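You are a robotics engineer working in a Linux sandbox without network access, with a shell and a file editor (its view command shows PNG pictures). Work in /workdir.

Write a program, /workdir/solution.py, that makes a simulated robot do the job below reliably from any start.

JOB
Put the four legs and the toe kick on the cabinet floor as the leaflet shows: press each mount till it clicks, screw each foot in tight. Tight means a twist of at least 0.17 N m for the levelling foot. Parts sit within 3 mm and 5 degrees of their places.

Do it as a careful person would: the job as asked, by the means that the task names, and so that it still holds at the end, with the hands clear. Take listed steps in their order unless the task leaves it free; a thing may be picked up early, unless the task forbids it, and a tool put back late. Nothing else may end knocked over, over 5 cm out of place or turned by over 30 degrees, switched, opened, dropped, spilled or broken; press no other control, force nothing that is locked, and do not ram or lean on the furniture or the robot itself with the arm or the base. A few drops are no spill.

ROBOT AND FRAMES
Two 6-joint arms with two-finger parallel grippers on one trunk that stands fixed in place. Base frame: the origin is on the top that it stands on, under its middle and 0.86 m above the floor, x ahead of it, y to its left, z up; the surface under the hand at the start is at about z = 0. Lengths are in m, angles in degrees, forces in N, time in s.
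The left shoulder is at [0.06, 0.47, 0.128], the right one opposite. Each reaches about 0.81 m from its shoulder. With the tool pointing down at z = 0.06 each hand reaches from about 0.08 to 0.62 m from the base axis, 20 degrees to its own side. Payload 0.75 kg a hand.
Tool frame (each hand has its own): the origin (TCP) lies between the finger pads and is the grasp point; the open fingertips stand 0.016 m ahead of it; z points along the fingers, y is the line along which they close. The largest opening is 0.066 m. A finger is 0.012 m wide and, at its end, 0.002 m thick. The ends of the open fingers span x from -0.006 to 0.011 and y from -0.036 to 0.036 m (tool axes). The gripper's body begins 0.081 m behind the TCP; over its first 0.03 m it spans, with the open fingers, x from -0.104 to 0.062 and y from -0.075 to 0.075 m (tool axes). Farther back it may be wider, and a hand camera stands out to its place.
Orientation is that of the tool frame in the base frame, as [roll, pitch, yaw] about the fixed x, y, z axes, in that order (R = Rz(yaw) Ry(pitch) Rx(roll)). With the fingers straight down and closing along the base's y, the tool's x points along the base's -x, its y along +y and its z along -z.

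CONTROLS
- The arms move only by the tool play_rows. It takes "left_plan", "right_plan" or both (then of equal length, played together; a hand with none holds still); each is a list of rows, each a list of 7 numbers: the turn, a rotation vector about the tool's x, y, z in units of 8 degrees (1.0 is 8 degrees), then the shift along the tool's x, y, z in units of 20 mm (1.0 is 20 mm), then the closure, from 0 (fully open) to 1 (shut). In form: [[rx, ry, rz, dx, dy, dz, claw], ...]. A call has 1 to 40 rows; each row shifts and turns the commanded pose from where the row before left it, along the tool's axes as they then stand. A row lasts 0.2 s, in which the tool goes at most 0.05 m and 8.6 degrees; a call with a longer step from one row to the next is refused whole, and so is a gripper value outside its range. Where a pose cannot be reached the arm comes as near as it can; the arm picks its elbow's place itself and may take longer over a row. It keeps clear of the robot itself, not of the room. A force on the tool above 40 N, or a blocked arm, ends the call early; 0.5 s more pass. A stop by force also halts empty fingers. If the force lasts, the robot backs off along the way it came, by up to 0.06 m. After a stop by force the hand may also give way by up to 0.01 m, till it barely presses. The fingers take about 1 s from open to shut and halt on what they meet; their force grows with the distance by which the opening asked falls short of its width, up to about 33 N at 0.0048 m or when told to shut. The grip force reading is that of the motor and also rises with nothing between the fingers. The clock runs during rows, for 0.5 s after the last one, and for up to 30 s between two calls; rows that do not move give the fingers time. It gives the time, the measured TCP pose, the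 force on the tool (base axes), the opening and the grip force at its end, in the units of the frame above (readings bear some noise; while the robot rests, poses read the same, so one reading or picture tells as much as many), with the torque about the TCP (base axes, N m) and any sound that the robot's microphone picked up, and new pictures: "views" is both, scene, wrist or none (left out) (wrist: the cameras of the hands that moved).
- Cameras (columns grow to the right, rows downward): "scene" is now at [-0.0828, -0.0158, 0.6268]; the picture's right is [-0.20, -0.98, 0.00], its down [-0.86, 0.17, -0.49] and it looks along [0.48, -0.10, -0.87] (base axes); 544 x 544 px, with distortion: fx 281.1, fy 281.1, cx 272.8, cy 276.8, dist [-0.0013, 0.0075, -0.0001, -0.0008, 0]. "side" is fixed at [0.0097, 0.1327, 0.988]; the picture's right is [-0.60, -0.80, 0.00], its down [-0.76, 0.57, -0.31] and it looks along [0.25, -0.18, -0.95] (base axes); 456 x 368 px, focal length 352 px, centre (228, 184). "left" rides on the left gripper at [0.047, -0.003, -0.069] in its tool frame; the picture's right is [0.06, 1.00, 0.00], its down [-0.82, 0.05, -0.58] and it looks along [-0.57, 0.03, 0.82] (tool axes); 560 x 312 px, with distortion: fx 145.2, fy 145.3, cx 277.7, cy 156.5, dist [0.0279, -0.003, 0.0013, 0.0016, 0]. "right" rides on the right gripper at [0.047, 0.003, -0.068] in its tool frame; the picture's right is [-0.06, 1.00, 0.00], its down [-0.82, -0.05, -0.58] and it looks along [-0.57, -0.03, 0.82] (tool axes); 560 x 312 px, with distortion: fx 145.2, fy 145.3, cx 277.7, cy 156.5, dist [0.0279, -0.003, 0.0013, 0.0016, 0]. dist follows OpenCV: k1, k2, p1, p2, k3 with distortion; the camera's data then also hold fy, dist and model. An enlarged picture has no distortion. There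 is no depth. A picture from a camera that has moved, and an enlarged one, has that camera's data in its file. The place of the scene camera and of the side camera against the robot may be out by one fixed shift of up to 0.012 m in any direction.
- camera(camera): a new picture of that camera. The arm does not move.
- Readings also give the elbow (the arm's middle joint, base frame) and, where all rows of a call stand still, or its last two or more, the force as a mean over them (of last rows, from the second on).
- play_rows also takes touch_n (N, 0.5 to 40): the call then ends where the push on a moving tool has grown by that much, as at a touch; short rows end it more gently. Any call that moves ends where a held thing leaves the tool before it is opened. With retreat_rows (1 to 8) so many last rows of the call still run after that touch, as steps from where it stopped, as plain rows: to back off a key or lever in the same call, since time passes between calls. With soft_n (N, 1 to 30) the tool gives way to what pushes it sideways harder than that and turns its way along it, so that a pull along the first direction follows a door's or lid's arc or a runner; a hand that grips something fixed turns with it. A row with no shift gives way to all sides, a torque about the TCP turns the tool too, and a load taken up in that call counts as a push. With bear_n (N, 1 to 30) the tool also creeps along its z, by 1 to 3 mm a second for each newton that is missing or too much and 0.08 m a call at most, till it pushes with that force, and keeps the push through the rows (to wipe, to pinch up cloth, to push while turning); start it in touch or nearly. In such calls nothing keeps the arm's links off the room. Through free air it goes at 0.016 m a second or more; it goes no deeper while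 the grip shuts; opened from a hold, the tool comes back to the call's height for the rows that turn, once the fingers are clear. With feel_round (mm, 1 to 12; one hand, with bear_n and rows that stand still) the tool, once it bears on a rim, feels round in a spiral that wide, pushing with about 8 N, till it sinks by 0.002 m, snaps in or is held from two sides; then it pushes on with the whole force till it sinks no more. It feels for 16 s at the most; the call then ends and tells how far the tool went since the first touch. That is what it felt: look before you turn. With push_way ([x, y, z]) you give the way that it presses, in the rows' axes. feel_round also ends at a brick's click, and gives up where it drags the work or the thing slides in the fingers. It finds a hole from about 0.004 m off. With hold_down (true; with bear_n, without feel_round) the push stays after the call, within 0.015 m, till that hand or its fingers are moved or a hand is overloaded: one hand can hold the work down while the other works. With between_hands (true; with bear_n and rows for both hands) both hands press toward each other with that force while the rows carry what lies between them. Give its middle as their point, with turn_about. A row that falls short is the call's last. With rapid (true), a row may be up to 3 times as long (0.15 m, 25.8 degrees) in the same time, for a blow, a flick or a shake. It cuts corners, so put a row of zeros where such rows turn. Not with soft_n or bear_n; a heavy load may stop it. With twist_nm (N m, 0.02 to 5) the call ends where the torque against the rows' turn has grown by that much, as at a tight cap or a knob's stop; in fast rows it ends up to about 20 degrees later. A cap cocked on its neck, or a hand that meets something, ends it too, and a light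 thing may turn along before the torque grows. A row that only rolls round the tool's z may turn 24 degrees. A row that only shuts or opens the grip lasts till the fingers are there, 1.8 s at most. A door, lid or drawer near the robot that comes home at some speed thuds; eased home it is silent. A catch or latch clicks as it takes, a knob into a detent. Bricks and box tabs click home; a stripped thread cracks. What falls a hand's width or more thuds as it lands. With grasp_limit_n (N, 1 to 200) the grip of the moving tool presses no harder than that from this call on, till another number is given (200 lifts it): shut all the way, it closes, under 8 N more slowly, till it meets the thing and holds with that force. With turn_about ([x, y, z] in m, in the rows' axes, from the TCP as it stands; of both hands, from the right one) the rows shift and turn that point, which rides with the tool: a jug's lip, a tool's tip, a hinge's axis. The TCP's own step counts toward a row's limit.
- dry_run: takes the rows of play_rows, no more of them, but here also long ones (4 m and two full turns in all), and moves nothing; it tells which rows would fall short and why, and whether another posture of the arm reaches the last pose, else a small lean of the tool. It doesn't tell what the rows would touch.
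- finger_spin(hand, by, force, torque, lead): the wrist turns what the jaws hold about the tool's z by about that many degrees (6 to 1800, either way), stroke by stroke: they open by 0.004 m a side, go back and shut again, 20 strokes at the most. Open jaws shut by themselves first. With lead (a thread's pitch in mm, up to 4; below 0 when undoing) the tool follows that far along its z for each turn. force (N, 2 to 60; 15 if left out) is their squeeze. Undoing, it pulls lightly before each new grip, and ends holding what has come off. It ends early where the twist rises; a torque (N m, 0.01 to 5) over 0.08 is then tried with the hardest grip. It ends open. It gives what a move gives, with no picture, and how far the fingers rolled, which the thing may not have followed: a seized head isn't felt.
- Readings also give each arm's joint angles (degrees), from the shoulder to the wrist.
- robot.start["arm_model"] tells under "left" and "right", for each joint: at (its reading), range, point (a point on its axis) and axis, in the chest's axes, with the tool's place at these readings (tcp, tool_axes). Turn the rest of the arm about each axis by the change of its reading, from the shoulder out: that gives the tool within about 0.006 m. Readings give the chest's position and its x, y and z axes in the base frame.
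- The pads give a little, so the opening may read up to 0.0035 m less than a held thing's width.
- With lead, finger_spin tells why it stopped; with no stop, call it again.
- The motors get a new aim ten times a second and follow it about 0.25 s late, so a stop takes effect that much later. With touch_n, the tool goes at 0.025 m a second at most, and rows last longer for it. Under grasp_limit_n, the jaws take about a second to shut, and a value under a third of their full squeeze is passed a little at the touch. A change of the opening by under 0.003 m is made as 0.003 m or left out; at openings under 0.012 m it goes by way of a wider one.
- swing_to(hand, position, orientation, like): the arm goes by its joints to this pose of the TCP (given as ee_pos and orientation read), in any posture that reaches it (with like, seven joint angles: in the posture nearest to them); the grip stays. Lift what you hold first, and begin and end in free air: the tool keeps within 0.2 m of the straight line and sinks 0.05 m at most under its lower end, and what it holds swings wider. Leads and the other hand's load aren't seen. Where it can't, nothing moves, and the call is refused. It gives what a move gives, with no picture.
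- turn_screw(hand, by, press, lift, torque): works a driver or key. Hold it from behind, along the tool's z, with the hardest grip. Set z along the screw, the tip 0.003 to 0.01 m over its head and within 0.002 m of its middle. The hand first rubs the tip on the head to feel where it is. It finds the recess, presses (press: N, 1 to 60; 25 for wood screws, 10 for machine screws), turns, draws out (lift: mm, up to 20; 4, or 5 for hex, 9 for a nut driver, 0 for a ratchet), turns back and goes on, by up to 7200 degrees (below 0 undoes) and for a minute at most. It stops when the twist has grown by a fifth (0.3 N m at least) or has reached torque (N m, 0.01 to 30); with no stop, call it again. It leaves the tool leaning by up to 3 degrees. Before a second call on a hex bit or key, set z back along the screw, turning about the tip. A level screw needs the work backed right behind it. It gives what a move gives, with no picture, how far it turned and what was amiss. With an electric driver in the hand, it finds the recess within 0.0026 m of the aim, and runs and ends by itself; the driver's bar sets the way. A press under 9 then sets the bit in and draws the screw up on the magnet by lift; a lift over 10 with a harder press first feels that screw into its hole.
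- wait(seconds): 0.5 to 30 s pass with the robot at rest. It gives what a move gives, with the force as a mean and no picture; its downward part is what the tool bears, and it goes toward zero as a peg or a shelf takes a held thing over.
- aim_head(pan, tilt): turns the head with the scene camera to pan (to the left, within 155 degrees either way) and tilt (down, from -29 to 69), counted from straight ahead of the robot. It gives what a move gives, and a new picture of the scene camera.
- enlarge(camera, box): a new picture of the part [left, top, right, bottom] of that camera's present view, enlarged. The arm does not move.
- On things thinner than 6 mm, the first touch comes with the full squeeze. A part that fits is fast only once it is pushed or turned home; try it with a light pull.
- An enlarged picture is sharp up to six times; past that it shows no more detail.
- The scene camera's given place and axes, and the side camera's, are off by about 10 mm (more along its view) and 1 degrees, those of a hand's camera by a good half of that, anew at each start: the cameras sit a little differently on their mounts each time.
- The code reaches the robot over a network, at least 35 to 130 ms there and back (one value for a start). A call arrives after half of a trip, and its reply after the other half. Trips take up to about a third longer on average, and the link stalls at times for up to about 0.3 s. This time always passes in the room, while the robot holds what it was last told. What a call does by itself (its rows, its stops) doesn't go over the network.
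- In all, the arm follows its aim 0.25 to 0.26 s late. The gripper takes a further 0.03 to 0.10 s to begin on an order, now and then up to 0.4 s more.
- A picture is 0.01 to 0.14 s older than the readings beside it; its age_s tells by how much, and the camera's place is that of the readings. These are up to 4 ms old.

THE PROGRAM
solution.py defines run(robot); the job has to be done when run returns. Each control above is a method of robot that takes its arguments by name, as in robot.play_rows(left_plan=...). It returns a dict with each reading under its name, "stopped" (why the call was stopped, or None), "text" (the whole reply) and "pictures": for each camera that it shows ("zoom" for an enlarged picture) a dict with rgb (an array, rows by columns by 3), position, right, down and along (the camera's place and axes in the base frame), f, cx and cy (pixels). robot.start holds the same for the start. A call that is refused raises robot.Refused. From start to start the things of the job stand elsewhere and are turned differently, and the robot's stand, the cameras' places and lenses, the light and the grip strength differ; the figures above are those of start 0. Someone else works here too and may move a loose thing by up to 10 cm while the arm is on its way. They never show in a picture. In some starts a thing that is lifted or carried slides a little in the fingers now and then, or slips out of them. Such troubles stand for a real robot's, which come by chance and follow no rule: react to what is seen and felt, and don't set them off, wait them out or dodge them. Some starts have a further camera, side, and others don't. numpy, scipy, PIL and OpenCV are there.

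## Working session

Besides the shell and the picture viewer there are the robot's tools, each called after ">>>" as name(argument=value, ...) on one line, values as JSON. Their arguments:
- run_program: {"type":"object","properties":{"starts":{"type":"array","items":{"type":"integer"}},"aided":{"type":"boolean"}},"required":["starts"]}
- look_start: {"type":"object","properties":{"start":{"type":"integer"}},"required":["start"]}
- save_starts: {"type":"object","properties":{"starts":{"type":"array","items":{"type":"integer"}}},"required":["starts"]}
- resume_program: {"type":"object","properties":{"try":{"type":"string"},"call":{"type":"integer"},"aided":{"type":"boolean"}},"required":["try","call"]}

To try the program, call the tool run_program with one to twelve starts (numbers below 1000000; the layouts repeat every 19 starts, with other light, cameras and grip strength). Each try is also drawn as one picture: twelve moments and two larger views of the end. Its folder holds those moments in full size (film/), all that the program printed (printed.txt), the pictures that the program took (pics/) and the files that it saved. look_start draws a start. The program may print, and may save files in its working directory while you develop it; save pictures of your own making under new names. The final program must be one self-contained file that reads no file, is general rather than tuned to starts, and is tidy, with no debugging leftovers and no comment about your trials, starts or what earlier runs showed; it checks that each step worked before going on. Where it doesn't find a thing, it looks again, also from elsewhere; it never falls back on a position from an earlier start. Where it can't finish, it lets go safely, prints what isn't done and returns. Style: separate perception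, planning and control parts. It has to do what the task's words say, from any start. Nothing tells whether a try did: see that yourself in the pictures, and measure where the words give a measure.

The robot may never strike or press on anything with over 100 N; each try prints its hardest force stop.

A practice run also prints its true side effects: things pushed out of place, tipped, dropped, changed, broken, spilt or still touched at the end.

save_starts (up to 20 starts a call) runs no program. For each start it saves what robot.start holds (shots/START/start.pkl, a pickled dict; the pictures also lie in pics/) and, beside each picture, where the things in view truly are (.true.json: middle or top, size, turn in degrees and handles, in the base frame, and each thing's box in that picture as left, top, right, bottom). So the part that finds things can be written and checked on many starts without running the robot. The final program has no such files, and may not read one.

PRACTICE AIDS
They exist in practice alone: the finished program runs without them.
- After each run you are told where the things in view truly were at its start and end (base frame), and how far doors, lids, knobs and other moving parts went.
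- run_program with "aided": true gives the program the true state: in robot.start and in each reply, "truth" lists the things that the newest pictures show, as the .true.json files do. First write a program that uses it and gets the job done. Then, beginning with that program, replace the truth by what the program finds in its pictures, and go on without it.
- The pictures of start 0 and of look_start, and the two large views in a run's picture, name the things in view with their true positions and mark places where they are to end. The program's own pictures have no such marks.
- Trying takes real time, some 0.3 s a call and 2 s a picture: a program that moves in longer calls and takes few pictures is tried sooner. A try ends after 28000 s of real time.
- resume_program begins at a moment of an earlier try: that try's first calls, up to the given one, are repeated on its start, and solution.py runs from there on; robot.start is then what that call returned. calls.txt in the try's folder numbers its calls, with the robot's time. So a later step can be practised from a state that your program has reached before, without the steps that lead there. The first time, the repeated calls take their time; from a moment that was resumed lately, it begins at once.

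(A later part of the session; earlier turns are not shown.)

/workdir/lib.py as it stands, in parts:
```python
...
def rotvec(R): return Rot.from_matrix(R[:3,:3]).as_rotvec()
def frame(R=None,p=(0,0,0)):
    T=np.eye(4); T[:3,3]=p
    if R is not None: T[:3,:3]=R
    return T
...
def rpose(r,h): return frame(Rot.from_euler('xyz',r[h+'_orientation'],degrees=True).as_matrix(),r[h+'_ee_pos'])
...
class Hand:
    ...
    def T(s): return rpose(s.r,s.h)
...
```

```bash
cd /workdir
cat > vis.py <<'E'
import numpy as np, cv2, json
from PIL import Image
from lib import *
class Pic:
    def __init__(s,raw):
        s.rgb=np.asarray(raw['rgb']); s.img=cv2.GaussianBlur(s.rgb.astype(np.float32),(0,0),0.8)
        s.f=raw['f']; s.c=np.array([raw['cx']-0.5,raw['cy']-0.5])
        U,_,V=np.linalg.svd(np.column_stack([raw['right'],raw['down'],raw['along']]))
        s.pose=frame(U@V,raw['position']); s.h,s.w=s.rgb.shape[:2]
    def proj(s,P):
        Q=(P-s.pose[:3,3])@s.pose[:3,:3]
        return s.c+s.f*Q[...,:2]/np.maximum(Q[...,2:],1e-3)
    def ray(s,uv):
        uv=np.asarray(uv,float); d=np.concatenate([(uv-s.c)/s.f,np.ones(uv.shape[:-1]+(1,))],-1)
        return d@s.pose[:3,:3].T
    def plane(s,uv,z):
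        d=s.ray(uv); return s.pose[:3,3]+d*((z-s.pose[2,3])/d[...,2:])
    def sample(s,uv):
        m=uv.reshape(len(uv),-1,2).astype(np.float32)
        return cv2.remap(s.img,m,None,cv2.INTER_LINEAR,borderMode=cv2.BORDER_REPLICATE).reshape(uv.shape[:-1]+(3,))
def load(path):
    d=json.load(open(path[:-4]+'.json')); d['rgb']=np.array(Image.open(path).convert('RGB')); return Pic(d)
def app(T,P): return P@T[:3,:3].T+T[:3,3]
def ring(r,z,n,c=(0,0)):
    a=(np.arange(n)+.5)*2*np.pi/n
    return np.c_[c[0]+r*np.cos(a),c[1]+r*np.sin(a),np.full(n,z)],np.c_[-np.sin(a),np.cos(a),np.zeros(n)]
def seg(a,b,n):
    a=np.array(a,float);b=np.array(b,float);t=(np.arange(n)+.5)/n
    return a+t[:,None]*(b-a),np.tile((b-a)/np.linalg.norm(b-a),(n,1))
def search(pic,P,Tg,reach,pol=None):
    uv=pic.proj(P); t=pic.proj(P+1e-4*Tg)-uv; t/=np.linalg.norm(t,axis=1,keepdims=True)+1e-12; n=np.c_[t[:,1],-t[:,0]]
    k=np.arange(-reach-2,reach+3)
    pts=uv[:,None,None]+k[None,:,None,None]*n[:,None,None]+np.array([-1.,0,1])[None,None,:,None]*t[:,None,None]
    pr=pic.sample(pts).mean(2); g3=(pr[:,2:]-pr[:,:-2])/2; g=np.linalg.norm(g3,axis=2)
    if pol is not None: g=np.where(g3.sum(2)*pol[:,None]<0,0,g)
    a,b,c=g[:,:-2],g[:,1:-1],g[:,2:]; pk=(b>=a)&(b>c)
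    off=k[2:-2]+0.5*(a-c)/np.minimum(a-2*b+c,-1e-6)
    sc=np.where(pk,np.sqrt(b)*np.exp(-.5*(off/(0.8*reach+.5))**2),0); j=sc.argmax(1); i=np.arange(len(P))
    ok=(uv[:,0]>3)&(uv[:,0]<pic.w-4)&(uv[:,1]>3)&(uv[:,1]<pic.h-4)&(sc[i,j]>0)
    return uv+n*np.where(ok,off[i,j],0)[:,None],n,np.where(ok,b[i,j],0)
def draw(pic,Ps,out=None,scale=2,colors=((255,0,0),(0,255,0),(0,255,255),(255,255,0)),gain=1):
    im=cv2.resize(np.clip(pic.rgb.astype(np.float32)*gain,0,255).astype(np.uint8),None,fx=scale,fy=scale,interpolation=cv2.INTER_CUBIC)
    for k,P in enumerate(Ps):
        for u,v in (pic.proj(P) if P.shape[1]==3 else P):
            if abs(u)<5000 and abs(v)<5000: cv2.circle(im,(int(round((u+.5)*scale-.5)),int(round((v+.5)*scale-.5))),1,colors[k%len(colors)],-1)
    if out: Image.fromarray(im).save(out)
    return im
E
python3 - <<'E'
from vis import *
p=load('runs/003_start0/pics/009_zoom.png')
# rough manual points
pts={'c1':(67,156),'c2':(432,115),'c3':(533,406),'c4':(83,470),'h1':(128,233),'h2':(405,199),'h3':(453,356),'h4':(143,398),'b1':(70,166),'b2':(72,183)}
for k,v in pts.items(): print(k,np.round(p.plane(np.array(v),0.032)-[0.291,-0.09,0],4))
E
```

```text
c1 [0.1188 0.1361 0.032 ]
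c2 [ 0.1192 -0.1461  0.032 ]
c3 [-0.12   -0.1464  0.032 ]
c4 [-0.1208  0.1352  0.032 ]
h1 [0.044  0.0958 0.032 ]
h2 [ 0.045  -0.1058  0.032 ]
h3 [-0.0799 -0.1061  0.032 ]
h4 [-0.0803  0.0956  0.032 ]
b1 [0.1091 0.1343 0.032 ]
b2 [0.0933 0.1334 0.032 ]
```

```bash
cd /workdir; cat > cal1.py <<'E'
import pickle,sys
from vis import *
from scipy.optimize import least_squares
G0=dict(L=.14,W=.12,hx=.1,hy1=.045,hy2=-.08,hr=.008,b1=.094,b2=.110)
def outline(eye,G,n=30):
    P=[];T=[];pol=[];ids=[]
    def add(pt,po,i): P.append(pt[0]);T.append(pt[1]);pol.append(np.full(len(pt[0]),po));ids.append(np.full(len(pt[0]),i))
    C=np.array([[G['L'],G['W']],[-G['L'],G['W']],[-G['L'],-G['W']],[G['L'],-G['W']]])
    for i in range(4):
        a,b=C[i],C[(i+1)%4]; out=np.array([b[1]-a[1],a[0]-b[0]]); z=-.018 if (eye[:2]-a)@out>0 else 0
        add(seg([*a,z],[*b,z],n),-1,i if z==0 else 4+i)
    add(seg([.135,G['b2'],0],[-.135,G['b2'],0],n),1,8); add(seg([-.135,G['b1'],0],[.135,G['b1'],0],n),1,9)
    for k,(x,y) in enumerate([(1,'hy1'),(-1,'hy1'),(1,'hy2'),(-1,'hy2')]): add(ring(G['hr'],0,16,(x*G['hx'],G[y])),1,10+k)
    return map(np.concatenate,(P,T,pol,ids))
def twist(T,d): return frame(rot(d[3:])@T[:3,:3],T[:3,3]+d[:3])
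def fitcam(pics,Tp,G,reaches,cam):
    for R in reaches:
        obs=[]
        for p in pics:
            p.pose=cam; P,Tg,pol,ids=outline(app(inv(Tp),cam[:3,3]),G); W=app(Tp,P); 
            r=max(2,int(R*p.f/150)) if R>2 else R
            uv,n,g=search(p,W,Tg@Tp[:3,:3].T,r,-pol); ok=g>5
            obs.append((p,W[ok],uv[ok],n[ok],r,ids[ok],ok))
        def res(d):
            out=[]
            for p,W,uv,n,r,_,_ in obs:
                p.pose=twist(cam,d); out.append(((p.proj(W)-uv)*n).sum(1)/(0.15*r))
            return np.concatenate(out+[d[:3]/.02,d[3:]/.1])
        s=least_squares(res,np.zeros(6),loss='cauchy',x_scale=[.001]*3+[.01]*3); cam=twist(cam,s.x)
    for p in pics: p.pose=cam
    return cam,obs,s
if __name__=='__main__':
  for st in (0,4,11):
    D=pickle.load(open(f'runs/005_start{st}/log.pkl','rb')); t=[t for t in D['start']['truth'] if 'panel' in t['name']][0]
    Tp=frame(Rz(rad(t['yaw'])),t['centre'][:2]+[.032]); out=[]; corr={}
    for i,e in enumerate(D['log']):
        if e['kind']=='finger': continue
        pics=[Pic(x) for x in e['pics']] if 'pics' in e else [Pic(e['pic'])]; nom=pics[0].pose; h=e.get('h','s'); best=None
        for c in [corr.get(h,np.eye(4))]+[frame(rot(np.random.randn(3)*.04)) for _ in range(6)]:
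            cam,obs,s=fitcam(pics,Tp,G0,(14,8,4,2,2) if h!='s' else (6,3,2,2,2),nom@c)
            good=(abs(s.fun[:-6])<2).sum()
            if best is None or good>best[0]: best=(good,cam,obs,s)
            if good>(280 if h!='s' else 180): break
        good,cam,obs,s=best
        for p in pics: p.pose=cam
        d=inv(nom)@cam
        if good>200: corr[h]=d
        print(st,i,h,good,np.round((cam[:3,3]-nom[:3,3])*1000,1),np.round(deg(rotvec(cam[:3,:3]@nom[:3,:3].T)),2),np.round(np.median(abs(s.fun[:-6]))*.3,2))
        out.append(dict(i=i,h=h,good=good,cam=cam,nom=nom,r=e.get('r'),cmd=e.get('cmd'),prev=e.get('prev'),Tp=Tp,obs=[(p.f,p.c,W,uv,n,ids,ok) for p,W,uv,n,r,ids,ok in obs]))
        if i==5: draw(pics[1],[obs[1][1],obs[1][2]],'view/a.png')
    pickle.dump(out,open(f'cal_{st}.pkl','wb'))
E
time python3 cal1.py > cal1.txt; head -64 cal1.txt
```

```text
0 0 s 219 [-4.6  5.4 -8. ] [-0.02 -0.59 -0.2 ] 0.1
0 1 s 240 [-4.   5.4 -7.9] [-0.03 -0.56 -0.21] 0.08
0 2 left 303 [-4.5 -2.3 -1.5] [-0.73 -0.01  0.04] 0.12
0 3 left 292 [ 0.2 -4.5 -1.2] [-0.44 -0.21 -0.04] 0.11
0 4 left 182 [ 1.1 -3.5 -0.6] [-0.53 -0.26  0.04] 0.21
0 5 left 261 [-4.7 -1.2 -1.3] [-0.79  0.06  0.04] 0.1
0 6 left 303 [-4.5 -1.9 -1.5] [-0.9   0.06  0.06] 0.12
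0 7 left 308 [ 0.6 -4.2 -1. ] [-0.46 -0.17 -0.02] 0.11
0 8 left 251 [-2.3 -4.5 -1. ] [-0.55 -0.16  0.04] 0.09
0 9 left 245 [-1.4 -4.7 -1. ] [-0.46 -0.11  0.01] 0.11
0 10 left 304 [-0.  -4.4 -1.4] [-0.56 -0.2  -0.01] 0.11
0 11 left 286 [ 0.8 -4.3 -0.6] [-0.41 -0.11  0.01] 0.12
0 12 left 330 [-3.2 -3.6 -1.8] [-0.74 -0.07  0.02] 0.11
0 13 left 230 [-2.7 -3.8 -1. ] [-0.73 -0.09  0.07] 0.11
0 14 left 299 [ 2.1 -3.4 -1.1] [-0.35 -0.33 -0.08] 0.1
0 15 left 309 [ 1.7 -3.2 -1.5] [-0.25 -0.39  0.13] 0.25
0 16 left 285 [-4.5 -2.2 -1.3] [-0.84  0.08 -0.02] 0.09
0 17 left 296 [ 3.3 -2.3  1.3] [-0.27 -0.09  0.09] 0.12
0 18 left 315 [-0.1 -4.7 -0.8] [-0.48 -0.21 -0.09] 0.14
0 19 left 252 [-1.4 -5.4 -0.9] [-0.5  -0.31  0.21] 0.3
0 20 left 263 [ 2.2 -2.7 -0.8] [-0.16 -0.32  0.16] 0.13
0 21 left 348 [ 2.7 -2.5  1.1] [-0.37 -0.14  0.1 ] 0.2
0 22 left 262 [-3.  -3.3 -2.2] [-0.77 -0.11 -0.07] 0.11
0 23 left 327 [-3.9 -1.9 -2.3] [-0.81  0.07 -0.08] 0.13
0 24 left 277 [ 2.7 -2.4 -0.9] [-0.11 -0.28  0.17] 0.15
0 25 left 323 [-5.5 -0.9  0.2] [-0.77  0.09  0.19] 0.09
0 26 left 245 [ 2.7 -3.9 -0.4] [-0.04 -0.19  0.2 ] 0.12
0 27 left 279 [-5.5 -1.2 -0.6] [-0.8   0.04  0.15] 0.14
0 28 left 179 [-4.9 -4.8 -1.6] [-0.45 -0.33  0.19] 0.17
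0 29 left 238 [-4.1 -2.4 -1.3] [-0.82  0.17  0.02] 0.26
0 30 left 371 [-1.2 -4.2 -0.5] [-0.74  0.04  0.1 ] 0.14
0 31 left 318 [ 2.  -4.  -1.1] [ 0.02 -0.35  0.19] 0.11
0 37 right 312 [-3.7 -1.2 -3.5] [ 0.36 -0.15 -0.5 ] 0.16
0 38 right 252 [ 0.5  2.8 -2.7] [ 0.37  0.   -0.51] 0.11
0 39 right 281 [-4.  -1.9 -3.5] [ 0.38 -0.21 -0.52] 0.08
0 40 right 281 [ 0.2  2.5 -2.3] [ 0.42  0.07 -0.47] 0.1
0 41 right 226 [-2.   2.2 -3.3] [ 0.3  -0.17 -0.52] 0.16
0 42 right 266 [ 2.9  1.8 -2.9] [ 0.41 -0.04 -0.47] 0.1
0 43 right 268 [ 2.8  2.1 -2.4] [ 0.41  0.01 -0.47] 0.08
0 44 right 307 [-2.4  1.4 -3.7] [ 0.35 -0.11 -0.48] 0.07
0 45 right 205 [ 1.9  2.3 -2.1] [ 0.43 -0.06 -0.47] 0.11
0 46 right 263 [-4.2 -3.  -3.2] [ 0.4  -0.24 -0.51] 0.08
0 47 right 373 [-3.4 -0.1 -3.5] [ 0.37 -0.08 -0.49] 0.1
0 48 right 383 [ 3.3  1.1 -3.1] [ 0.47 -0.02 -0.44] 0.07
0 49 right 311 [-0.6  3.2 -2.9] [ 0.03 -0.16 -0.5 ] 0.11
0 50 right 287 [ 2.8  2.2 -2.5] [ 0.55  0.09 -0.41] 0.09
0 51 right 223 [-2.1 -0.6 -0.6] [ 0.24  0.36 -0.47] 0.11
0 52 right 332 [-1.4  3.6 -2.5] [ 0.29 -0.08 -0.51] 0.21
0 53 right 391 [ 0.3  1.9 -3.1] [ 0.61  0.16 -0.34] 0.09
0 54 right 243 [-1.9  1.  -4.1] [ 0.72 -0.13 -0.33] 0.16
0 55 right 309 [-2.2 -1.2 -4.6] [ 0.59 -0.12 -0.32] 0.09
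0 56 right 273 [-3.2 -0.6 -4.1] [ 0.24 -0.25 -0.48] 0.11
0 57 right 327 [ 0.9  4.1 -1.5] [ 0.35  0.22 -0.46] 0.09
0 58 right 323 [-4.3 -1.9 -3.4] [ 0.19 -0.16 -0.57] 0.09
0 59 right 274 [ 0.9  2.6 -3.3] [ 0.21 -0.09 -0.52] 0.07
0 60 right 262 [-3.7  1.  -2.8] [ 0.18 -0.27 -0.51] 0.07
0 61 right 212 [-1.4  2.1 -4. ] [ 0.18  0.01 -0.41] 0.24
0 62 right 307 [-3.1 -3.5 -3.7] [ 0.49 -0.05 -0.43] 0.12
0 63 right 239 [-1.3 -3.9 -3.2] [ 0.79  0.08 -0.28] 0.1
0 64 right 268 [ 0.7  2.2 -3.4] [ 0.11 -0.17 -0.49] 0.08
0 65 right 306 [-1.6  1.7 -4. ] [ 0.18 -0.23 -0.48] 0.08
0 66 right 276 [-0.8 -2.6 -2.9] [ 0.59  0.41 -0.29] 0.15
4 0 s 237 [-4.1  6.8 -8.6] [ 0.03 -0.01 -0.29] 0.09
4 1 s 236 [-4.5  6.9 -9.5] [ 0.02 -0.07 -0.28] 0.09
real	0m50.873s
user	0m50.510s
sys	0m0.382s
```

```bash
cd /workdir; awk 'NR>62 && (NR%4==0)' cal1.txt; cat > cal2.py <<'E'
import pickle,sys
from vis import *
from scipy.optimize import least_squares
from cal1 import twist
np.set_printoptions(suppress=True,precision=2,linewidth=200)
for st in (0,4,11):
    D=pickle.load(open(f'cal_{st}.pkl','rb'))
    for h in SG:
        E=[e for e in D if e['h']==h and e['good']>230]
        Ts=[rpose(e['r'],h) for e in E]; Q=[ik(h,T) for T in Ts]
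        X0=[inv(T)@e['nom'] for T,e in zip(Ts,E)]
        print(st,h,len(E),'mount nominal',X0[0][:3,3]*1000,'spread',np.std([x[:3,3] for x in X0],0)*1000,deg(np.std([rotvec(inv(X0[0])@x) for x in X0],0)))
        def feats(q):
            a=np.sin(q[1]+.196);b=np.sin(q[1]+q[2]); T,fr=fk(h,q,True); J=jac(h,q)
            return J[2]
        def res(x,mode):
            out=[]
            for e,q,X in zip(E,Q,X0):
                dq=x[:6].copy()
                if mode>=1: dq=dq+x[18:24]*feats(q)
                if mode>=2: dq=dq+x[24:30]*np.sign(q-ik(h,e['prev']))
                T=fk(h,q+dq); B=frame(rot(x[15:18]*[0,0,0]),x[12:15])
                C=B@T@twist(X,x[6:12]); out.append(np.r_[(C[:3,3]-e['cam'][:3,3])*1000,deg(rotvec(C[:3,:3]@e['cam'][:3,:3].T))*3])
            return np.r_[np.concatenate(out),x[:6]/.05*.3,x[6:9]/.005*.3,x[9:12]/.01*.3,x[12:18]/.002*.3,x[18:24]/.1*.3,x[24:30]/.01*.3]
        for mode in (0,1,2):
            s=least_squares(res,np.zeros(30),args=(mode,),loss='soft_l1',f_scale=.3); r=s.fun[:len(E)*6].reshape(-1,6)
            print('  ',mode,'rms',np.sqrt((r**2).mean(0))/[1,1,1,3,3,3],'off',deg(s.x[:6]),'X',s.x[6:9]*1000,deg(s.x[9:12]),'B',s.x[12:15]*1000, 'c',deg(s.x[18:24]) if mode else '', deg(s.x[24:30]) if mode>1 else '')
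E
python3 cal2.py
```

```text
4 1 s 236 [-4.5  6.9 -9.5] [ 0.02 -0.07 -0.28] 0.09
4 5 left 345 [0.1 3.4 5.1] [-0.07  2.45  1.57] 0.08
4 9 left 221 [3.9 1.1 6.5] [0.15 2.61 2.53] 0.08
4 13 left 341 [2.4 3.  5.6] [0.63 2.44 1.42] 0.11
4 17 left 292 [-2.4  6.5  2. ] [-0.11  2.79  3.01] 0.12
4 21 left 243 [0.8 2.8 3.3] [0.29 2.43 2.48] 0.09
4 25 left 231 [0.9 1.3 9.2] [0.51 2.89 2.5 ] 0.16
4 29 left 202 [7.9 3.1 5.2] [1.15 2.5  2.2 ] 0.07
4 38 right 213 [-1.3 -5.4  2.6] [-0.86  0.3  -0.25] 0.15
4 42 right 342 [ 2.5 -5.1  3.7] [-1.88  0.32 -0.32] 0.16
4 46 right 299 [-2.3 -2.4  1.3] [-0.27 -0.37 -0.13] 0.13
4 50 right 397 [-3.4 -2.8 -1. ] [ 0.07 -0.84  0.36] 0.16
4 54 right 307 [ 0.5 -5.6  2.5] [-1.2   0.49  0.17] 0.13
4 58 right 258 [ 0.9 -9.6  0.7] [-1.    1.02  0.64] 0.24
4 62 right 305 [-1.6 -5.   2.3] [-1.11  0.25 -0.74] 0.13
4 66 right 171 [-6.2 -1.2  0.5] [ 0.39 -1.53  0.76] 0.09
11 3 left 335 [-4.6  0.9  7.6] [-1.84 -0.27 -0.95] 0.19
11 7 left 261 [-4.4 -3.7 10.1] [-1.71 -0.04 -0.85] 0.13
11 11 left 205 [-4.9 -2.1  8.1] [-1.66 -0.52 -0.86] 0.16
11 15 left 298 [-3.4  0.6  6.9] [-1.87 -0.44 -0.8 ] 0.18
11 19 left 300 [-3.   3.8  6.8] [-1.62 -0.54 -0.81] 0.13
11 23 left 267 [-3.9 -2.8 10.5] [-1.53 -0.54 -0.66] 0.13
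11 27 left 218 [-4.6  1.   7.5] [-1.93  0.58 -1.09] 0.13
11 31 left 235 [-2.   9.3 14.9] [-1.74  0.94 -1.28] 0.33
11 40 right 225 [ 0.6 -6.7 12.6] [-0.7  -1.13 -2.74] 0.08
11 44 right 277 [-9.1  1.  12. ] [ 0.19 -0.18 -3.04] 0.11
11 48 right 275 [-5.7 -5.8 11.9] [-0.53 -0.59 -2.84] 0.09
11 52 right 266 [-8.6 -1.3 12. ] [-0.18 -0.12 -3.05] 0.12
11 56 right 299 [-6.7 -1.9 12.4] [-0.96  0.13 -2.81] 0.11
11 60 right 260 [-9.  -7.9  9.4] [ 0.04  0.99 -2.47] 0.19
11 64 right 353 [ 4.4 -9.8  8.7] [-1.97 -0.2  -2.58] 0.11
0 left 27 mount nominal [ 46.89  -1.85 -69.03] spread [0.47 0.44 0.29] [0.05 0.08 0.06]
   0 rms [0.41 0.39 0.37 0.08 0.07 0.04] off [ 0.11 -0.21  0.04 -0.24 -0.16 -0.  ] X [-2.64 -3.19  1.95] [-0.11 -0.37  0.04] B [-1.08 -0.52 -1.  ] c  
   1 rms [0.41 0.38 0.36 0.08 0.07 0.04] off [ 0.11 -0.03 -0.24 -0.25 -0.15  0.  ] X [-2.65 -3.2   2.15] [-0.11 -0.37  0.04] B [-1.13 -0.32 -0.58] c [ 0.    0.24 -0.76 -0.34  0.62  0.  ] 
   2 rms [0.38 0.38 0.35 0.08 0.06 0.04] off [ 0.1   0.09 -0.43 -0.25 -0.16  0.  ] X [-2.68 -3.16  2.2 ] [-0.12 -0.38  0.03] B [-1.23 -0.02 -0.14] c [-0.    0.33 -1.18 -0.17  1.08 -0.  ] [-0.02  0.02  0.03 -0.02  0.01 -0.01]
0 right 26 mount nominal [ 45.44   3.08 -69.15] spread [1.04 0.53 0.29] [0.08 0.06 0.07]
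   0 rms [0.38 0.35 0.65 0.1  0.11 0.04] off [-0.03 -0.17  0.1   0.13 -0.36  0.5 ] X [-0.7   3.79  4.78] [ 0.04  0.05 -0.04] B [ 0.48 -1.82  0.99] c  
   1 rms [0.39 0.34 0.65 0.09 0.08 0.05] off [-0.03 -0.19  0.31  0.14 -0.33  0.47] X [-0.68  3.79  5.27] [ 0.05  0.05 -0.03] B [ 0.55 -1.64  1.35] c [-0.    0.03  0.66 -1.73 -1.35  0.  ] 
   2 rms [0.39 0.34 0.65 0.08 0.09 0.05] off [-0.03 -0.21  0.26  0.14 -0.32  0.48] X [-0.69  3.79  5.32] [ 0.05  0.05 -0.04] B [ 0.58 -1.69  1.4 ] c [ 0.   -0.    0.53 -1.86 -1.38 -0.  ] [ 0.    0.    0.02  0.01 -0.    0.01]
4 left 25 mount nominal [ 46.36  -2.35 -69.06] spread [0.44 0.45 0.21] [0.07 0.08 0.07]
   0 rms [0.57 0.59 0.54 0.12 0.13 0.04] off [ 0.76  0.05  0.21 -2.35  1.33 -1.5 ] X [-1.26 -2.06 -3.67] [-0.06 -0.23 -0.03] B [3.97 2.13 1.84] c  
   1 rms [0.57 0.58 0.53 0.13 0.13 0.04] off [ 0.77 -0.14  0.07 -2.36  1.36 -1.49] X [-1.28 -2.07 -3.39] [-0.07 -0.23 -0.03] B [3.95 2.05 1.89] c [ 0.   -0.36 -0.43 -0.32 -0.66  0.  ] 
   2 rms [0.57 0.58 0.52 0.13 0.13 0.04] off [ 0.77 -0.12  0.12 -2.35  1.34 -1.48] X [-1.24 -2.06 -3.6 ] [-0.05 -0.22 -0.03] B [3.95 1.85 1.62] c [-0.   -0.22 -0.44 -0.28 -0.75 -0.  ] [ 0.   -0.01 -0.03 -0.   -0.   -0.  ]
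4 right 27 mount nominal [ 46.97   4.39 -68.71] spread [0.82 0.42 0.33] [0.05 0.06 0.07]
   0 rms [0.85 1.85 0.74 0.22 0.18 0.06] off [ 0.25  0.29  0.01 -1.43  0.59  0.22] X [ 3.87 -2.83 -5.95] [-0.7   0.96  0.09] B [ 1.61 -0.35 -0.87] c  
   1 rms [0.85 1.87 0.75 0.21 0.17 0.07] off [ 0.27  0.41  0.05 -1.42  0.57  0.23] X [ 3.86 -2.84 -6.19] [-0.69  0.98  0.1 ] B [ 1.68 -0.56 -1.05] c [-0.    0.17  0.25  1.26 -0.6   0.  ] 
   2 rms [0.83 1.86 0.74 0.2  0.16 0.07] off [ 0.25  0.21  0.09 -1.41  0.59  0.23] X [ 3.91 -2.8  -6.17] [-0.68  0.97  0.1 ] B [ 1.74 -0.44 -1.17] c [-0.   -0.2   0.36  1.11 -0.26  0.  ] [ 0.02 -0.03 -0.    0.01 -0.02 -0.  ]
11 left 25 mount nominal [ 46.35  -3.94 -69.06] spread [0.52 0.43 0.29] [0.07 0.09 0.09]
   0 rms [0.92 1.6  1.64 0.16 0.24 0.11] off [-0.09 -0.22 -0.06 -0.51 -1.32  0.78] X [ 2.28 -2.22 -5.62] [ 0.11 -0.12  0.03] B [-2.06  2.49  1.31] c  
   1 rms [0.91 1.59 1.5  0.15 0.23 0.12] off [-0.08 -0.39  0.63 -0.52 -1.27  0.79] X [ 2.32 -2.25 -5.32] [ 0.1  -0.12  0.02] B [-1.9   2.21  1.24] c [-0.   -0.24  2.24 -1.25 -2.89  0.  ] 
   2 rms [0.92 1.57 1.52 0.14 0.23 0.12] off [-0.1  -0.42  0.61 -0.54 -1.12  0.78] X [ 2.26 -2.28 -5.12] [ 0.08 -0.14  0.02] B [-1.72  2.25  0.69] c [ 0.   -0.27  2.57 -1.47 -3.06 -0.  ] [0.01 0.02 0.06 0.01 0.01 0.05]
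11 right 28 mount nominal [ 47.01   0.95 -67.5 ] spread [0.93 0.8  0.42] [0.08 0.09 0.11]
   0 rms [1.21 2.46 0.67 0.22 0.23 0.09] off [ 0.09 -0.19  0.51 -0.84 -0.51  2.79] X [  8.42  -1.14 -13.32] [-0.23  0.6   0.15] B [-1.95  1.01  0.03] c  
   1 rms [1.21 2.45 0.68 0.21 0.24 0.09] off [ 0.07 -0.29  0.61 -0.84 -0.5   2.78] X [  8.45  -1.15 -13.41] [-0.23  0.6   0.15] B [-1.98  1.2  -0.22] c [ 0.   -0.13  0.23 -0.09  0.36  0.  ] 
   2 rms [1.22 2.45 0.67 0.21 0.23 0.09] off [ 0.06 -0.34  0.65 -0.83 -0.5   2.77] X [  8.43  -1.15 -13.35] [-0.23  0.6   0.15] B [-2.04  1.28 -0.23] c [ 0.   -0.2   0.32 -0.27  0.19 -0.  ] [ 0.01 -0.    0.01  0.02  0.    0.01]
```

```bash
cd /workdir; cat > cal3.py <<'E'
import pickle,sys
from vis import *
np.set_printoptions(suppress=True,precision=2,linewidth=200)
D=pickle.load(open(f'runs/005_start11/log.pkl','rb'))
s=D['start']
for h in SG:
    X=inv(rpose(s,h))@Pic(s['pictures'][h]).pose; print(h,X[:3,3]*1000,deg(rotvec(X)), s['pictures'][h]['f'])
C=pickle.load(open('cal_11.pkl','rb')); C={c['i']:c for c in C}
for i,e in enumerate(D['log']):
    if e['kind']=='hand' and e['h']=='right':
        T=rpose(e['r'],e['h']); a,b=[inv(T)@Pic(p).pose for p in e['pics']]
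        d=inv(Pic(e['pics'][0]).pose)@C[i]['cam']
        print(a[:3,3]*1000,(b[:3,3]-a[:3,3])*1000,deg(rotvec(a)),e['pics'][0]['age_s'],np.round(deg(ik('right',T))),d[:3,3]*1000,deg(rotvec(d)),C[i]['good'])
E
python3 cal3.py
```

```text
left [ 47.53  -3.68 -68.79] [-28.06 -26.43  83.59] 145.2
right [ 44.5    2.42 -67.41] [-26.8  -28.49  90.24] 145.2
[ 47.01   0.95 -67.5 ] [-0.06 -0.13 -0.  ] [-26.91 -28.35  90.13] 0.036 [ 71.  19.  80.  -0.  83. -40.] [  1.04   0.03 -15.76] [ 0.79 -1.85  2.07] 231
[ 45.82   1.33 -67.56] [0. 0. 0.] [-26.87 -28.44  90.27] 0.034 [73. 20. 66. -0. 95.  4.] [  2.29   0.5  -14.13] [ 0.31 -2.21  2.01] 313
[ 45.95   0.79 -67.69] [ 0.01  0.01 -0.3 ] [-26.92 -28.54  90.09] 0.042 [ 61.  39.  39.   0. 104. -38.] [  1.85   2.59 -14.2 ] [ 1.1  -2.15  2.21] 341
[ 46.83   1.14 -67.67] [0. 0. 0.] [-26.99 -28.45  89.89] 0.016 [ 72.  27.  70.   0.  85. -44.] [  2.32   1.6  -13.98] [ 1.03 -2.17  1.88] 225
[ 47.33   1.66 -67.59] [0. 0. 0.] [-26.96 -28.52  90.19] 0.024 [ 58.  31.  63.   0.  87. -64.] [  3.01   1.72 -15.36] [ 1.29 -2.1   1.99] 215
[ 44.4    3.24 -67.77] [0. 0. 0.] [-26.81 -28.52  90.28] 0.014 [ 72.  41.  31.  -0. 109.  94.] [  1.57  -1.22 -15.19] [-0.09 -1.4   2.83] 358
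[ 44.51   2.13 -67.77] [-0.09 -0.11 -0.1 ] [-26.78 -28.54  90.07] 0.022 [ 66.  38.  45.   0. 100.  62.] [  1.5   -1.2  -14.85] [-0.17 -1.67  2.49] 272
[ 44.65   2.45 -67.65] [ 0.  -0.  -0.1] [-26.91 -28.48  90.18] 0.028 [ 74.  45.  34.  -0. 103.  65.] [  1.74  -0.53 -15.  ] [-0.12 -1.59  2.6 ] 277
[ 46.29   1.09 -67.32] [ 0.09 -0.03  0.1 ] [-26.98 -28.49  90.03] 0.037 [64. 27. 62. -0. 94. -8.] [  2.08   0.82 -14.43] [ 0.54 -2.18  2.01] 293
[ 45.02   1.88 -67.23] [-0.26  0.29 -0.21] [-26.96 -28.52  90.32] 0.021 [75. 38. 47.  0. 97. 33.] [  3.26  -0.23 -14.44] [-0.04 -2.19  2.18] 261
[ 45.12   1.77 -67.33] [0. 0. 0.] [-26.87 -28.56  90.27] 0.028 [ 69.  48.  27.   0. 106.  41.] [  2.7   -0.47 -14.94] [-0.11 -1.94  2.4 ] 299
[ 46.42   1.2  -67.69] [ 0.18 -0.08  0.01] [-26.93 -28.46  90.09] 0.013 [73. 35. 55.  0. 92.  6.] [  2.57  -0.09 -14.19] [ 0.23 -2.18  1.97] 275
[ 46.68   1.23 -67.91] [-0.   -0.08 -0.12] [-26.97 -28.5   90.16] 0.022 [ 44.  46.  31.  20. 100. -62.] [  3.71   1.74 -16.36] [ 1.24 -2.4   2.02] 338
[ 44.84   2.91 -67.77] [ 0.09 -0.02  0.03] [-26.87 -28.45  90.21] 0.025 [ 67.  40.  41.  14. 109.  82.] [  1.45  -1.91 -14.51] [-0.23 -1.56  2.79] 255
[ 43.97   2.7  -67.16] [-0.29 -0.09 -0.17] [-27.1  -28.55  90.35] 0.022 [ 77.  16.  75. -10.  83.  98.] [  0.44  -0.88 -15.05] [-0.18 -1.04  2.58] 381
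[ 44.65   1.41 -68.06] [ 0.   0.  -0.1] [-26.83 -28.37  90.06] 0.02 [ 75.  35.  40.   0. 105.  45.] [  2.84   0.   -14.52] [-0.04 -1.92  2.39] 266
[ 46.24   1.15 -67.27] [-0.01  0.1  -0.01] [-26.99 -28.48  90.09] 0.02 [ 69.  12.  88.  -0.  71. -28.] [  2.     0.92 -14.51] [ 0.82 -1.97  1.76] 292
[ 44.54   3.12 -66.69] [0.04 0.09 0.01] [-26.89 -28.57  90.26] 0.022 [ 87.  11.  82. -25.  80. 110.] [  1.05  -0.72 -16.17] [-0.01 -0.92  2.59] 411
[ 46.62   1.22 -67.17] [0.02 0.03 0.09] [-26.96 -28.48  90.2 ] 0.024 [ 68.   4.  99.  -9.  57. -35.] [  0.7   -5.03 -20.43] [ 0.06 -1.37  2.  ] 251
[ 44.48   3.12 -68.03] [-0.03  0.09  0.01] [-26.78 -28.36  90.38] 0.045 [59. 30. 60. 14. 92. 40.] [  1.81  -1.43 -14.06] [-0.1  -1.96  2.24] 299
[ 45.42   1.56 -67.41] [0. 0. 0.] [-27.05 -28.34  90.02] 0.043 [51. 12. 89. 16. 59. -3.] [ -5.2   -3.27 -17.37] [ 0.26 -1.08  2.23] 293
[ 45.35   3.06 -68.11] [ 0.1  -0.01  0.02] [-26.75 -28.39  90.23] 0.019 [63. 38. 49. 17. 87. 66.] [  0.89  -2.11 -14.24] [-0.26 -1.58  2.46] 265
[ 44.99   1.19 -66.9 ] [0. 0. 0.] [-26.81 -28.48  90.08] 0.041 [63. 22. 67. -7. 75. 20.] [  2.54   0.07 -15.12] [ 0.17 -1.87  1.86] 342
[ 45.45   1.99 -67.01] [ 0.09  0.05 -0.01] [-26.93 -28.31  90.41] 0.038 [55. 15. 84.  7. 65. 27.] [ -1.04  -0.95 -15.2 ] [ 0.23 -1.55  2.16] 260
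[ 46.14   0.95 -67.2 ] [ 0.07 -0.03 -0.12] [-26.97 -28.5   90.1 ] 0.013 [ 53.  14.  77.   2.  75. -25.] [  2.67  -3.24 -19.61] [ 0.49 -2.27  1.6 ] 275
[ 46.18   1.37 -67.95] [0. 0. 0.] [-26.98 -28.32  90.24] 0.02 [ 54.  19.  66.  14.  91. -35.] [  2.4   -3.83 -17.33] [ 0.46 -2.17  2.01] 293
[ 47.22   1.13 -66.84] [ 0.3  -0.05 -0.08] [-26.72 -28.77  89.98] 0.027 [ 70.   5.  98.  -2.  57. -31.] [ -0.46  -3.   -19.89] [ 0.24 -1.36  2.08] 296
[ 46.67   1.65 -68.39] [-0.08 -0.05  0.02] [-27.12 -28.36  90.18] 0.034 [ 50.  10.  85.  22.  86. -71.] [  1.98   0.82 -13.67] [ 1.39 -1.91  2.23] 353
[ 44.19   3.04 -67.26] [-0.    0.02 -0.1 ] [-26.88 -28.46  90.16] 0.014 [68. 30. 56. -1. 80. 85.] [  0.34  -1.56 -15.51] [-0.14 -1.23  2.47] 313
[ 46.53   0.97 -66.98] [ 0.15 -0.27  0.12] [-27.16 -28.51  90.06] 0.026 [ 60.  20.  72.  -2.  72. -34.] [  3.17   0.5  -16.14] [ 0.76 -2.09  1.67] 316
```

```bash
cd /workdir; cat > cal3.py <<'E'
import pickle,sys
from vis import *
from cal1 import *
D=pickle.load(open(f'runs/005_start11/log.pkl','rb'))
C=pickle.load(open('cal_11.pkl','rb')); C={c['i']:c for c in C}
ims=[]
for i in (55,57,63,45):
    e=D['log'][i]; row=[]
    for k in (0,1):
        p=Pic(e['pics'][k]); p.pose=C[i]['cam']; o=C[i]['obs'][k]
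        row.append(draw(p,[o[2]],scale=1.5))
    ims.append(np.hstack(row))
Image.fromarray(np.vstack(ims)).save('view/a.png')
E
python3 cal3.py
```

```text
(no output)
```

View /workdir/view/a.png

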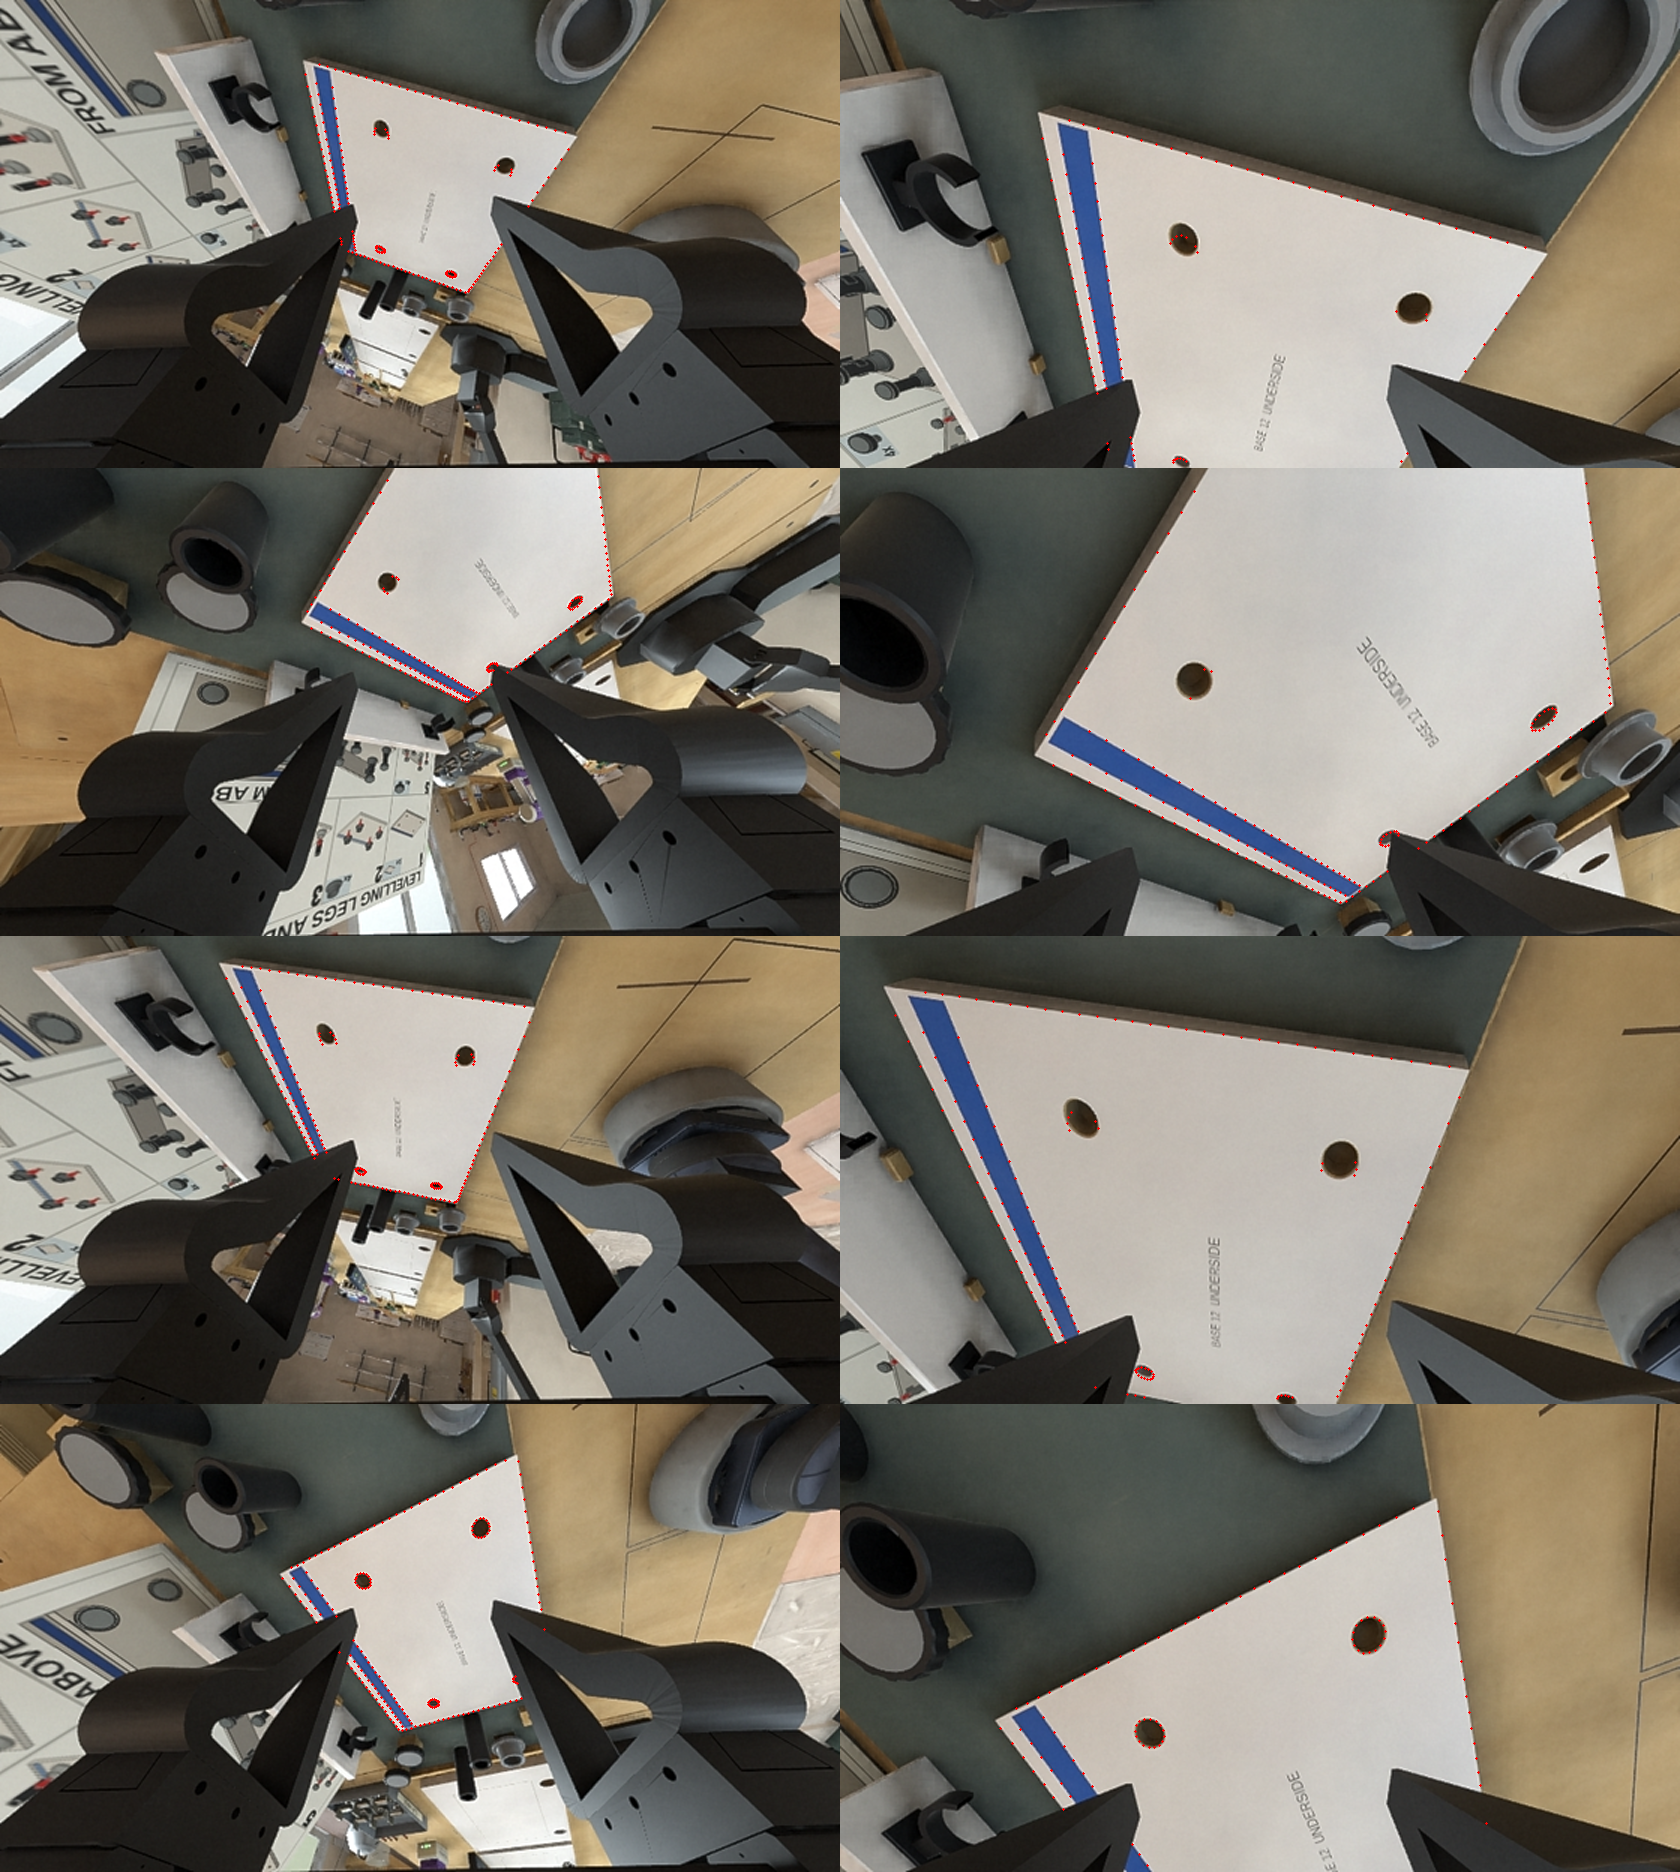

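```bash
cd /workdir; python3 - <<'E'
import re
s=open('cal1.py').read()
s=s.replace("z=-.018 if (eye[:2]-a)@out>0 else 0\n        add(seg([*a,z],[*b,z],n),-1,i if z==0 else 4+i)","z=0\n        add(seg([*a,z],[*b,z],n),-1 if (i%2 or (eye[:2]-a)@out<0) else 0,i)")
s=s.replace("ok=g>5","ok=(g>5)&(pol!=0)")
s=s.replace("(p.f,p.c,W,uv,n,ids,ok) for","(p.f,p.c,W,uv,n,ids,ok) for").replace("range(6)]","range(3)]").replace("280 if","240 if")
open('cal1.py','w').write(s)
E
python3 cal1.py > cal1.txt; python3 cal2.py | grep -v '^   2'; cat > cal4.py <<'E'
import pickle,sys
from vis import *
from cal1 import *
np.set_printoptions(suppress=True,precision=2,linewidth=200)
from scipy.sparse import lil_matrix
for st in (0,4,11):
    D=[e for e in pickle.load(open(f'cal_{st}.pkl','rb')) if e['good']>220 and e['h']!='s']
    keys=['L','W','hx','hy1','hy2','hr','b1','b2']
    def res(x):
        G=dict(zip(keys,np.array([G0[k] for k in keys])+x[:8]*1e-3)); out=[]
        for j,e in enumerate(D):
            cam=twist(e['cam'],x[11+6*j:17+6*j]*1e-3); P=list(outline(app(inv(e['Tp']),e['cam'][:3,3]),G))[0]; P=app(inv(cam)@e['Tp'],P)
            for f,c,W,uv,n,ids,ok in e['obs']:
                Q=P[ok]; bias=x[10]*np.where(ids<4,-1,1)
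                out.append(((c+x[8:10]+f*Q[:,:2]/Q[:,2:]-uv)*n).sum(1)+bias)
        return np.r_[np.concatenate(out),(x[0]+x[1])*100]
    n=[sum(len(o[3]) for o in e['obs']) for e in D]; S=lil_matrix((sum(n)+1,11+6*len(D))); S[:,:11]=1; k=0
    for j,m in enumerate(n): S[k:k+m,11+6*j:17+6*j]=1; k+=m
    s=least_squares(res,np.zeros(S.shape[1]),jac_sparsity=S,loss='cauchy',f_scale=.2,max_nfev=25,x_scale='jac')
    print({k:round(G0[k]*1000+v,2) for k,v in zip(keys,s.x)},s.x[8:11],np.median(abs(s.fun)))
E
python3 cal4.py
```

```text
0 left 24 mount nominal [ 46.89  -1.85 -69.03] spread [0.47 0.44 0.29] [0.06 0.08 0.06]
   0 rms [0.31 0.42 0.31 0.08 0.05 0.04] off [ 0.05 -0.33  0.15 -0.23 -0.18 -0.05] X [-2.73 -3.16  2.15] [-0.11 -0.36  0.04] B [-0.51 -0.51 -1.35] c  
   1 rms [0.32 0.4  0.3  0.07 0.05 0.04] off [ 0.06 -0.03 -0.07 -0.24 -0.18 -0.04] X [-2.73 -3.17  2.39] [-0.11 -0.36  0.04] B [-0.66 -0.3  -0.78] c [ 0.    0.43 -0.51 -0.4   0.42  0.  ] 
0 right 26 mount nominal [ 45.44   3.08 -69.15] spread [1.03 0.52 0.3 ] [0.08 0.06 0.06]
   0 rms [0.34 0.3  0.46 0.1  0.08 0.04] off [-0.03 -0.12  0.03  0.12 -0.34  0.49] X [-0.73  3.81  4.98] [ 0.04  0.05 -0.04] B [ 0.34 -1.99  1.21] c  
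   1 rms [0.34 0.29 0.46 0.09 0.06 0.05] off [-0.03 -0.13  0.2   0.13 -0.32  0.47] X [-0.71  3.82  5.45] [ 0.05  0.05 -0.03] B [ 0.4  -1.86  1.59] c [ 0.    0.03  0.51 -1.54 -1.32  0.  ] 
4 left 23 mount nominal [ 46.36  -2.35 -69.06] spread [0.46 0.42 0.2 ] [0.06 0.07 0.07]
   0 rms [0.41 0.53 0.38 0.1  0.1  0.04] off [ 0.81 -0.05  0.3  -2.36  1.33 -1.45] X [-1.35 -2.18 -3.09] [-0.09 -0.22 -0.03] B [3.76 1.62 2.  ] c  
   1 rms [0.41 0.53 0.37 0.1  0.09 0.04] off [ 0.81 -0.19 -0.13 -2.36  1.33 -1.44] X [-1.4  -2.18 -2.73] [-0.1  -0.21 -0.04] B [3.71 1.74 2.31] c [ 0.   -0.34 -1.29 -0.38  0.22  0.  ] 
4 right 24 mount nominal [ 46.97   4.39 -68.71] spread [0.82 0.43 0.35] [0.05 0.06 0.06]
   0 rms [0.37 0.43 0.81 0.12 0.1  0.07] off [ 0.41  0.21  0.09 -1.46  0.61  0.41] X [ 3.63 -3.29 -5.2 ] [-0.73  0.97  0.06] B [ 2.67 -0.11 -0.26] c  
   1 rms [0.37 0.4  0.83 0.11 0.1  0.06] off [ 0.43  0.4  -0.04 -1.45  0.57  0.43] X [ 3.6  -3.29 -5.26] [-0.7   0.99  0.06] B [ 2.63 -0.54 -0.13] c [ 0.    0.25 -0.19  1.19 -0.58  0.  ] 
11 left 24 mount nominal [ 46.35  -3.94 -69.06] spread [0.52 0.44 0.3 ] [0.07 0.09 0.09]
   0 rms [0.41 0.48 0.61 0.16 0.08 0.08] off [-0.08 -0.32  0.11 -0.49 -1.4   0.76] X [ 2.15 -2.07 -5.56] [ 0.11 -0.12  0.05] B [-2.11  2.05  1.41] c  
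   1 rms [0.41 0.46 0.54 0.15 0.08 0.08] off [-0.08 -0.51  0.75 -0.49 -1.35  0.77] X [ 2.22 -2.08 -5.42] [ 0.1  -0.11  0.05] B [-1.81  1.55  0.97] c [-0.   -0.16  1.95 -1.43 -2.41  0.  ] 
11 right 26 mount nominal [ 47.01   0.95 -67.5 ] spread [0.98 0.81 0.42] [0.08 0.1  0.11]
   0 rms [0.21 0.23 0.25 0.05 0.05 0.02] off [ 0.26 -0.18  0.46 -0.88 -0.47  2.98] X [  7.89  -1.59 -12.52] [-0.23  0.64  0.14] B [-1.19  1.03  0.58] c  
   1 rms [0.21 0.21 0.23 0.05 0.06 0.02] off [ 0.28  0.11  0.33 -0.88 -0.51  2.99] X [  7.87  -1.54 -12.41] [-0.22  0.64  0.14] B [-1.22  0.62  1.14] c [-0.    0.42 -0.28  0.13 -0.24  0.  ] 
{'L': np.float64(139.99), 'W': np.float64(119.95), 'hx': np.float64(99.96), 'hy1': np.float64(44.89), 'hy2': np.float64(-80.05), 'hr': np.float64(8.17), 'b1': np.float64(94.11), 'b2': np.float64(110.24)} [-0.01 -0.    0.12] 0.0886256028584541
{'L': np.float64(139.99), 'W': np.float64(119.95), 'hx': np.float64(99.95), 'hy1': np.float64(44.89), 'hy2': np.float64(-80.02), 'hr': np.float64(8.11), 'b1': np.float64(94.08), 'b2': np.float64(110.2)} [ 0.02 -0.02  0.16] 0.08826267212469754
{'L': np.float64(139.97), 'W': np.float64(119.95), 'hx': np.float64(99.91), 'hy1': np.float64(44.86), 'hy2': np.float64(-80.01), 'hr': np.float64(8.09), 'b1': np.float64(94.03), 'b2': np.float64(110.13)} [ 0.02 -0.02  0.18] 0.09057949280271688
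```

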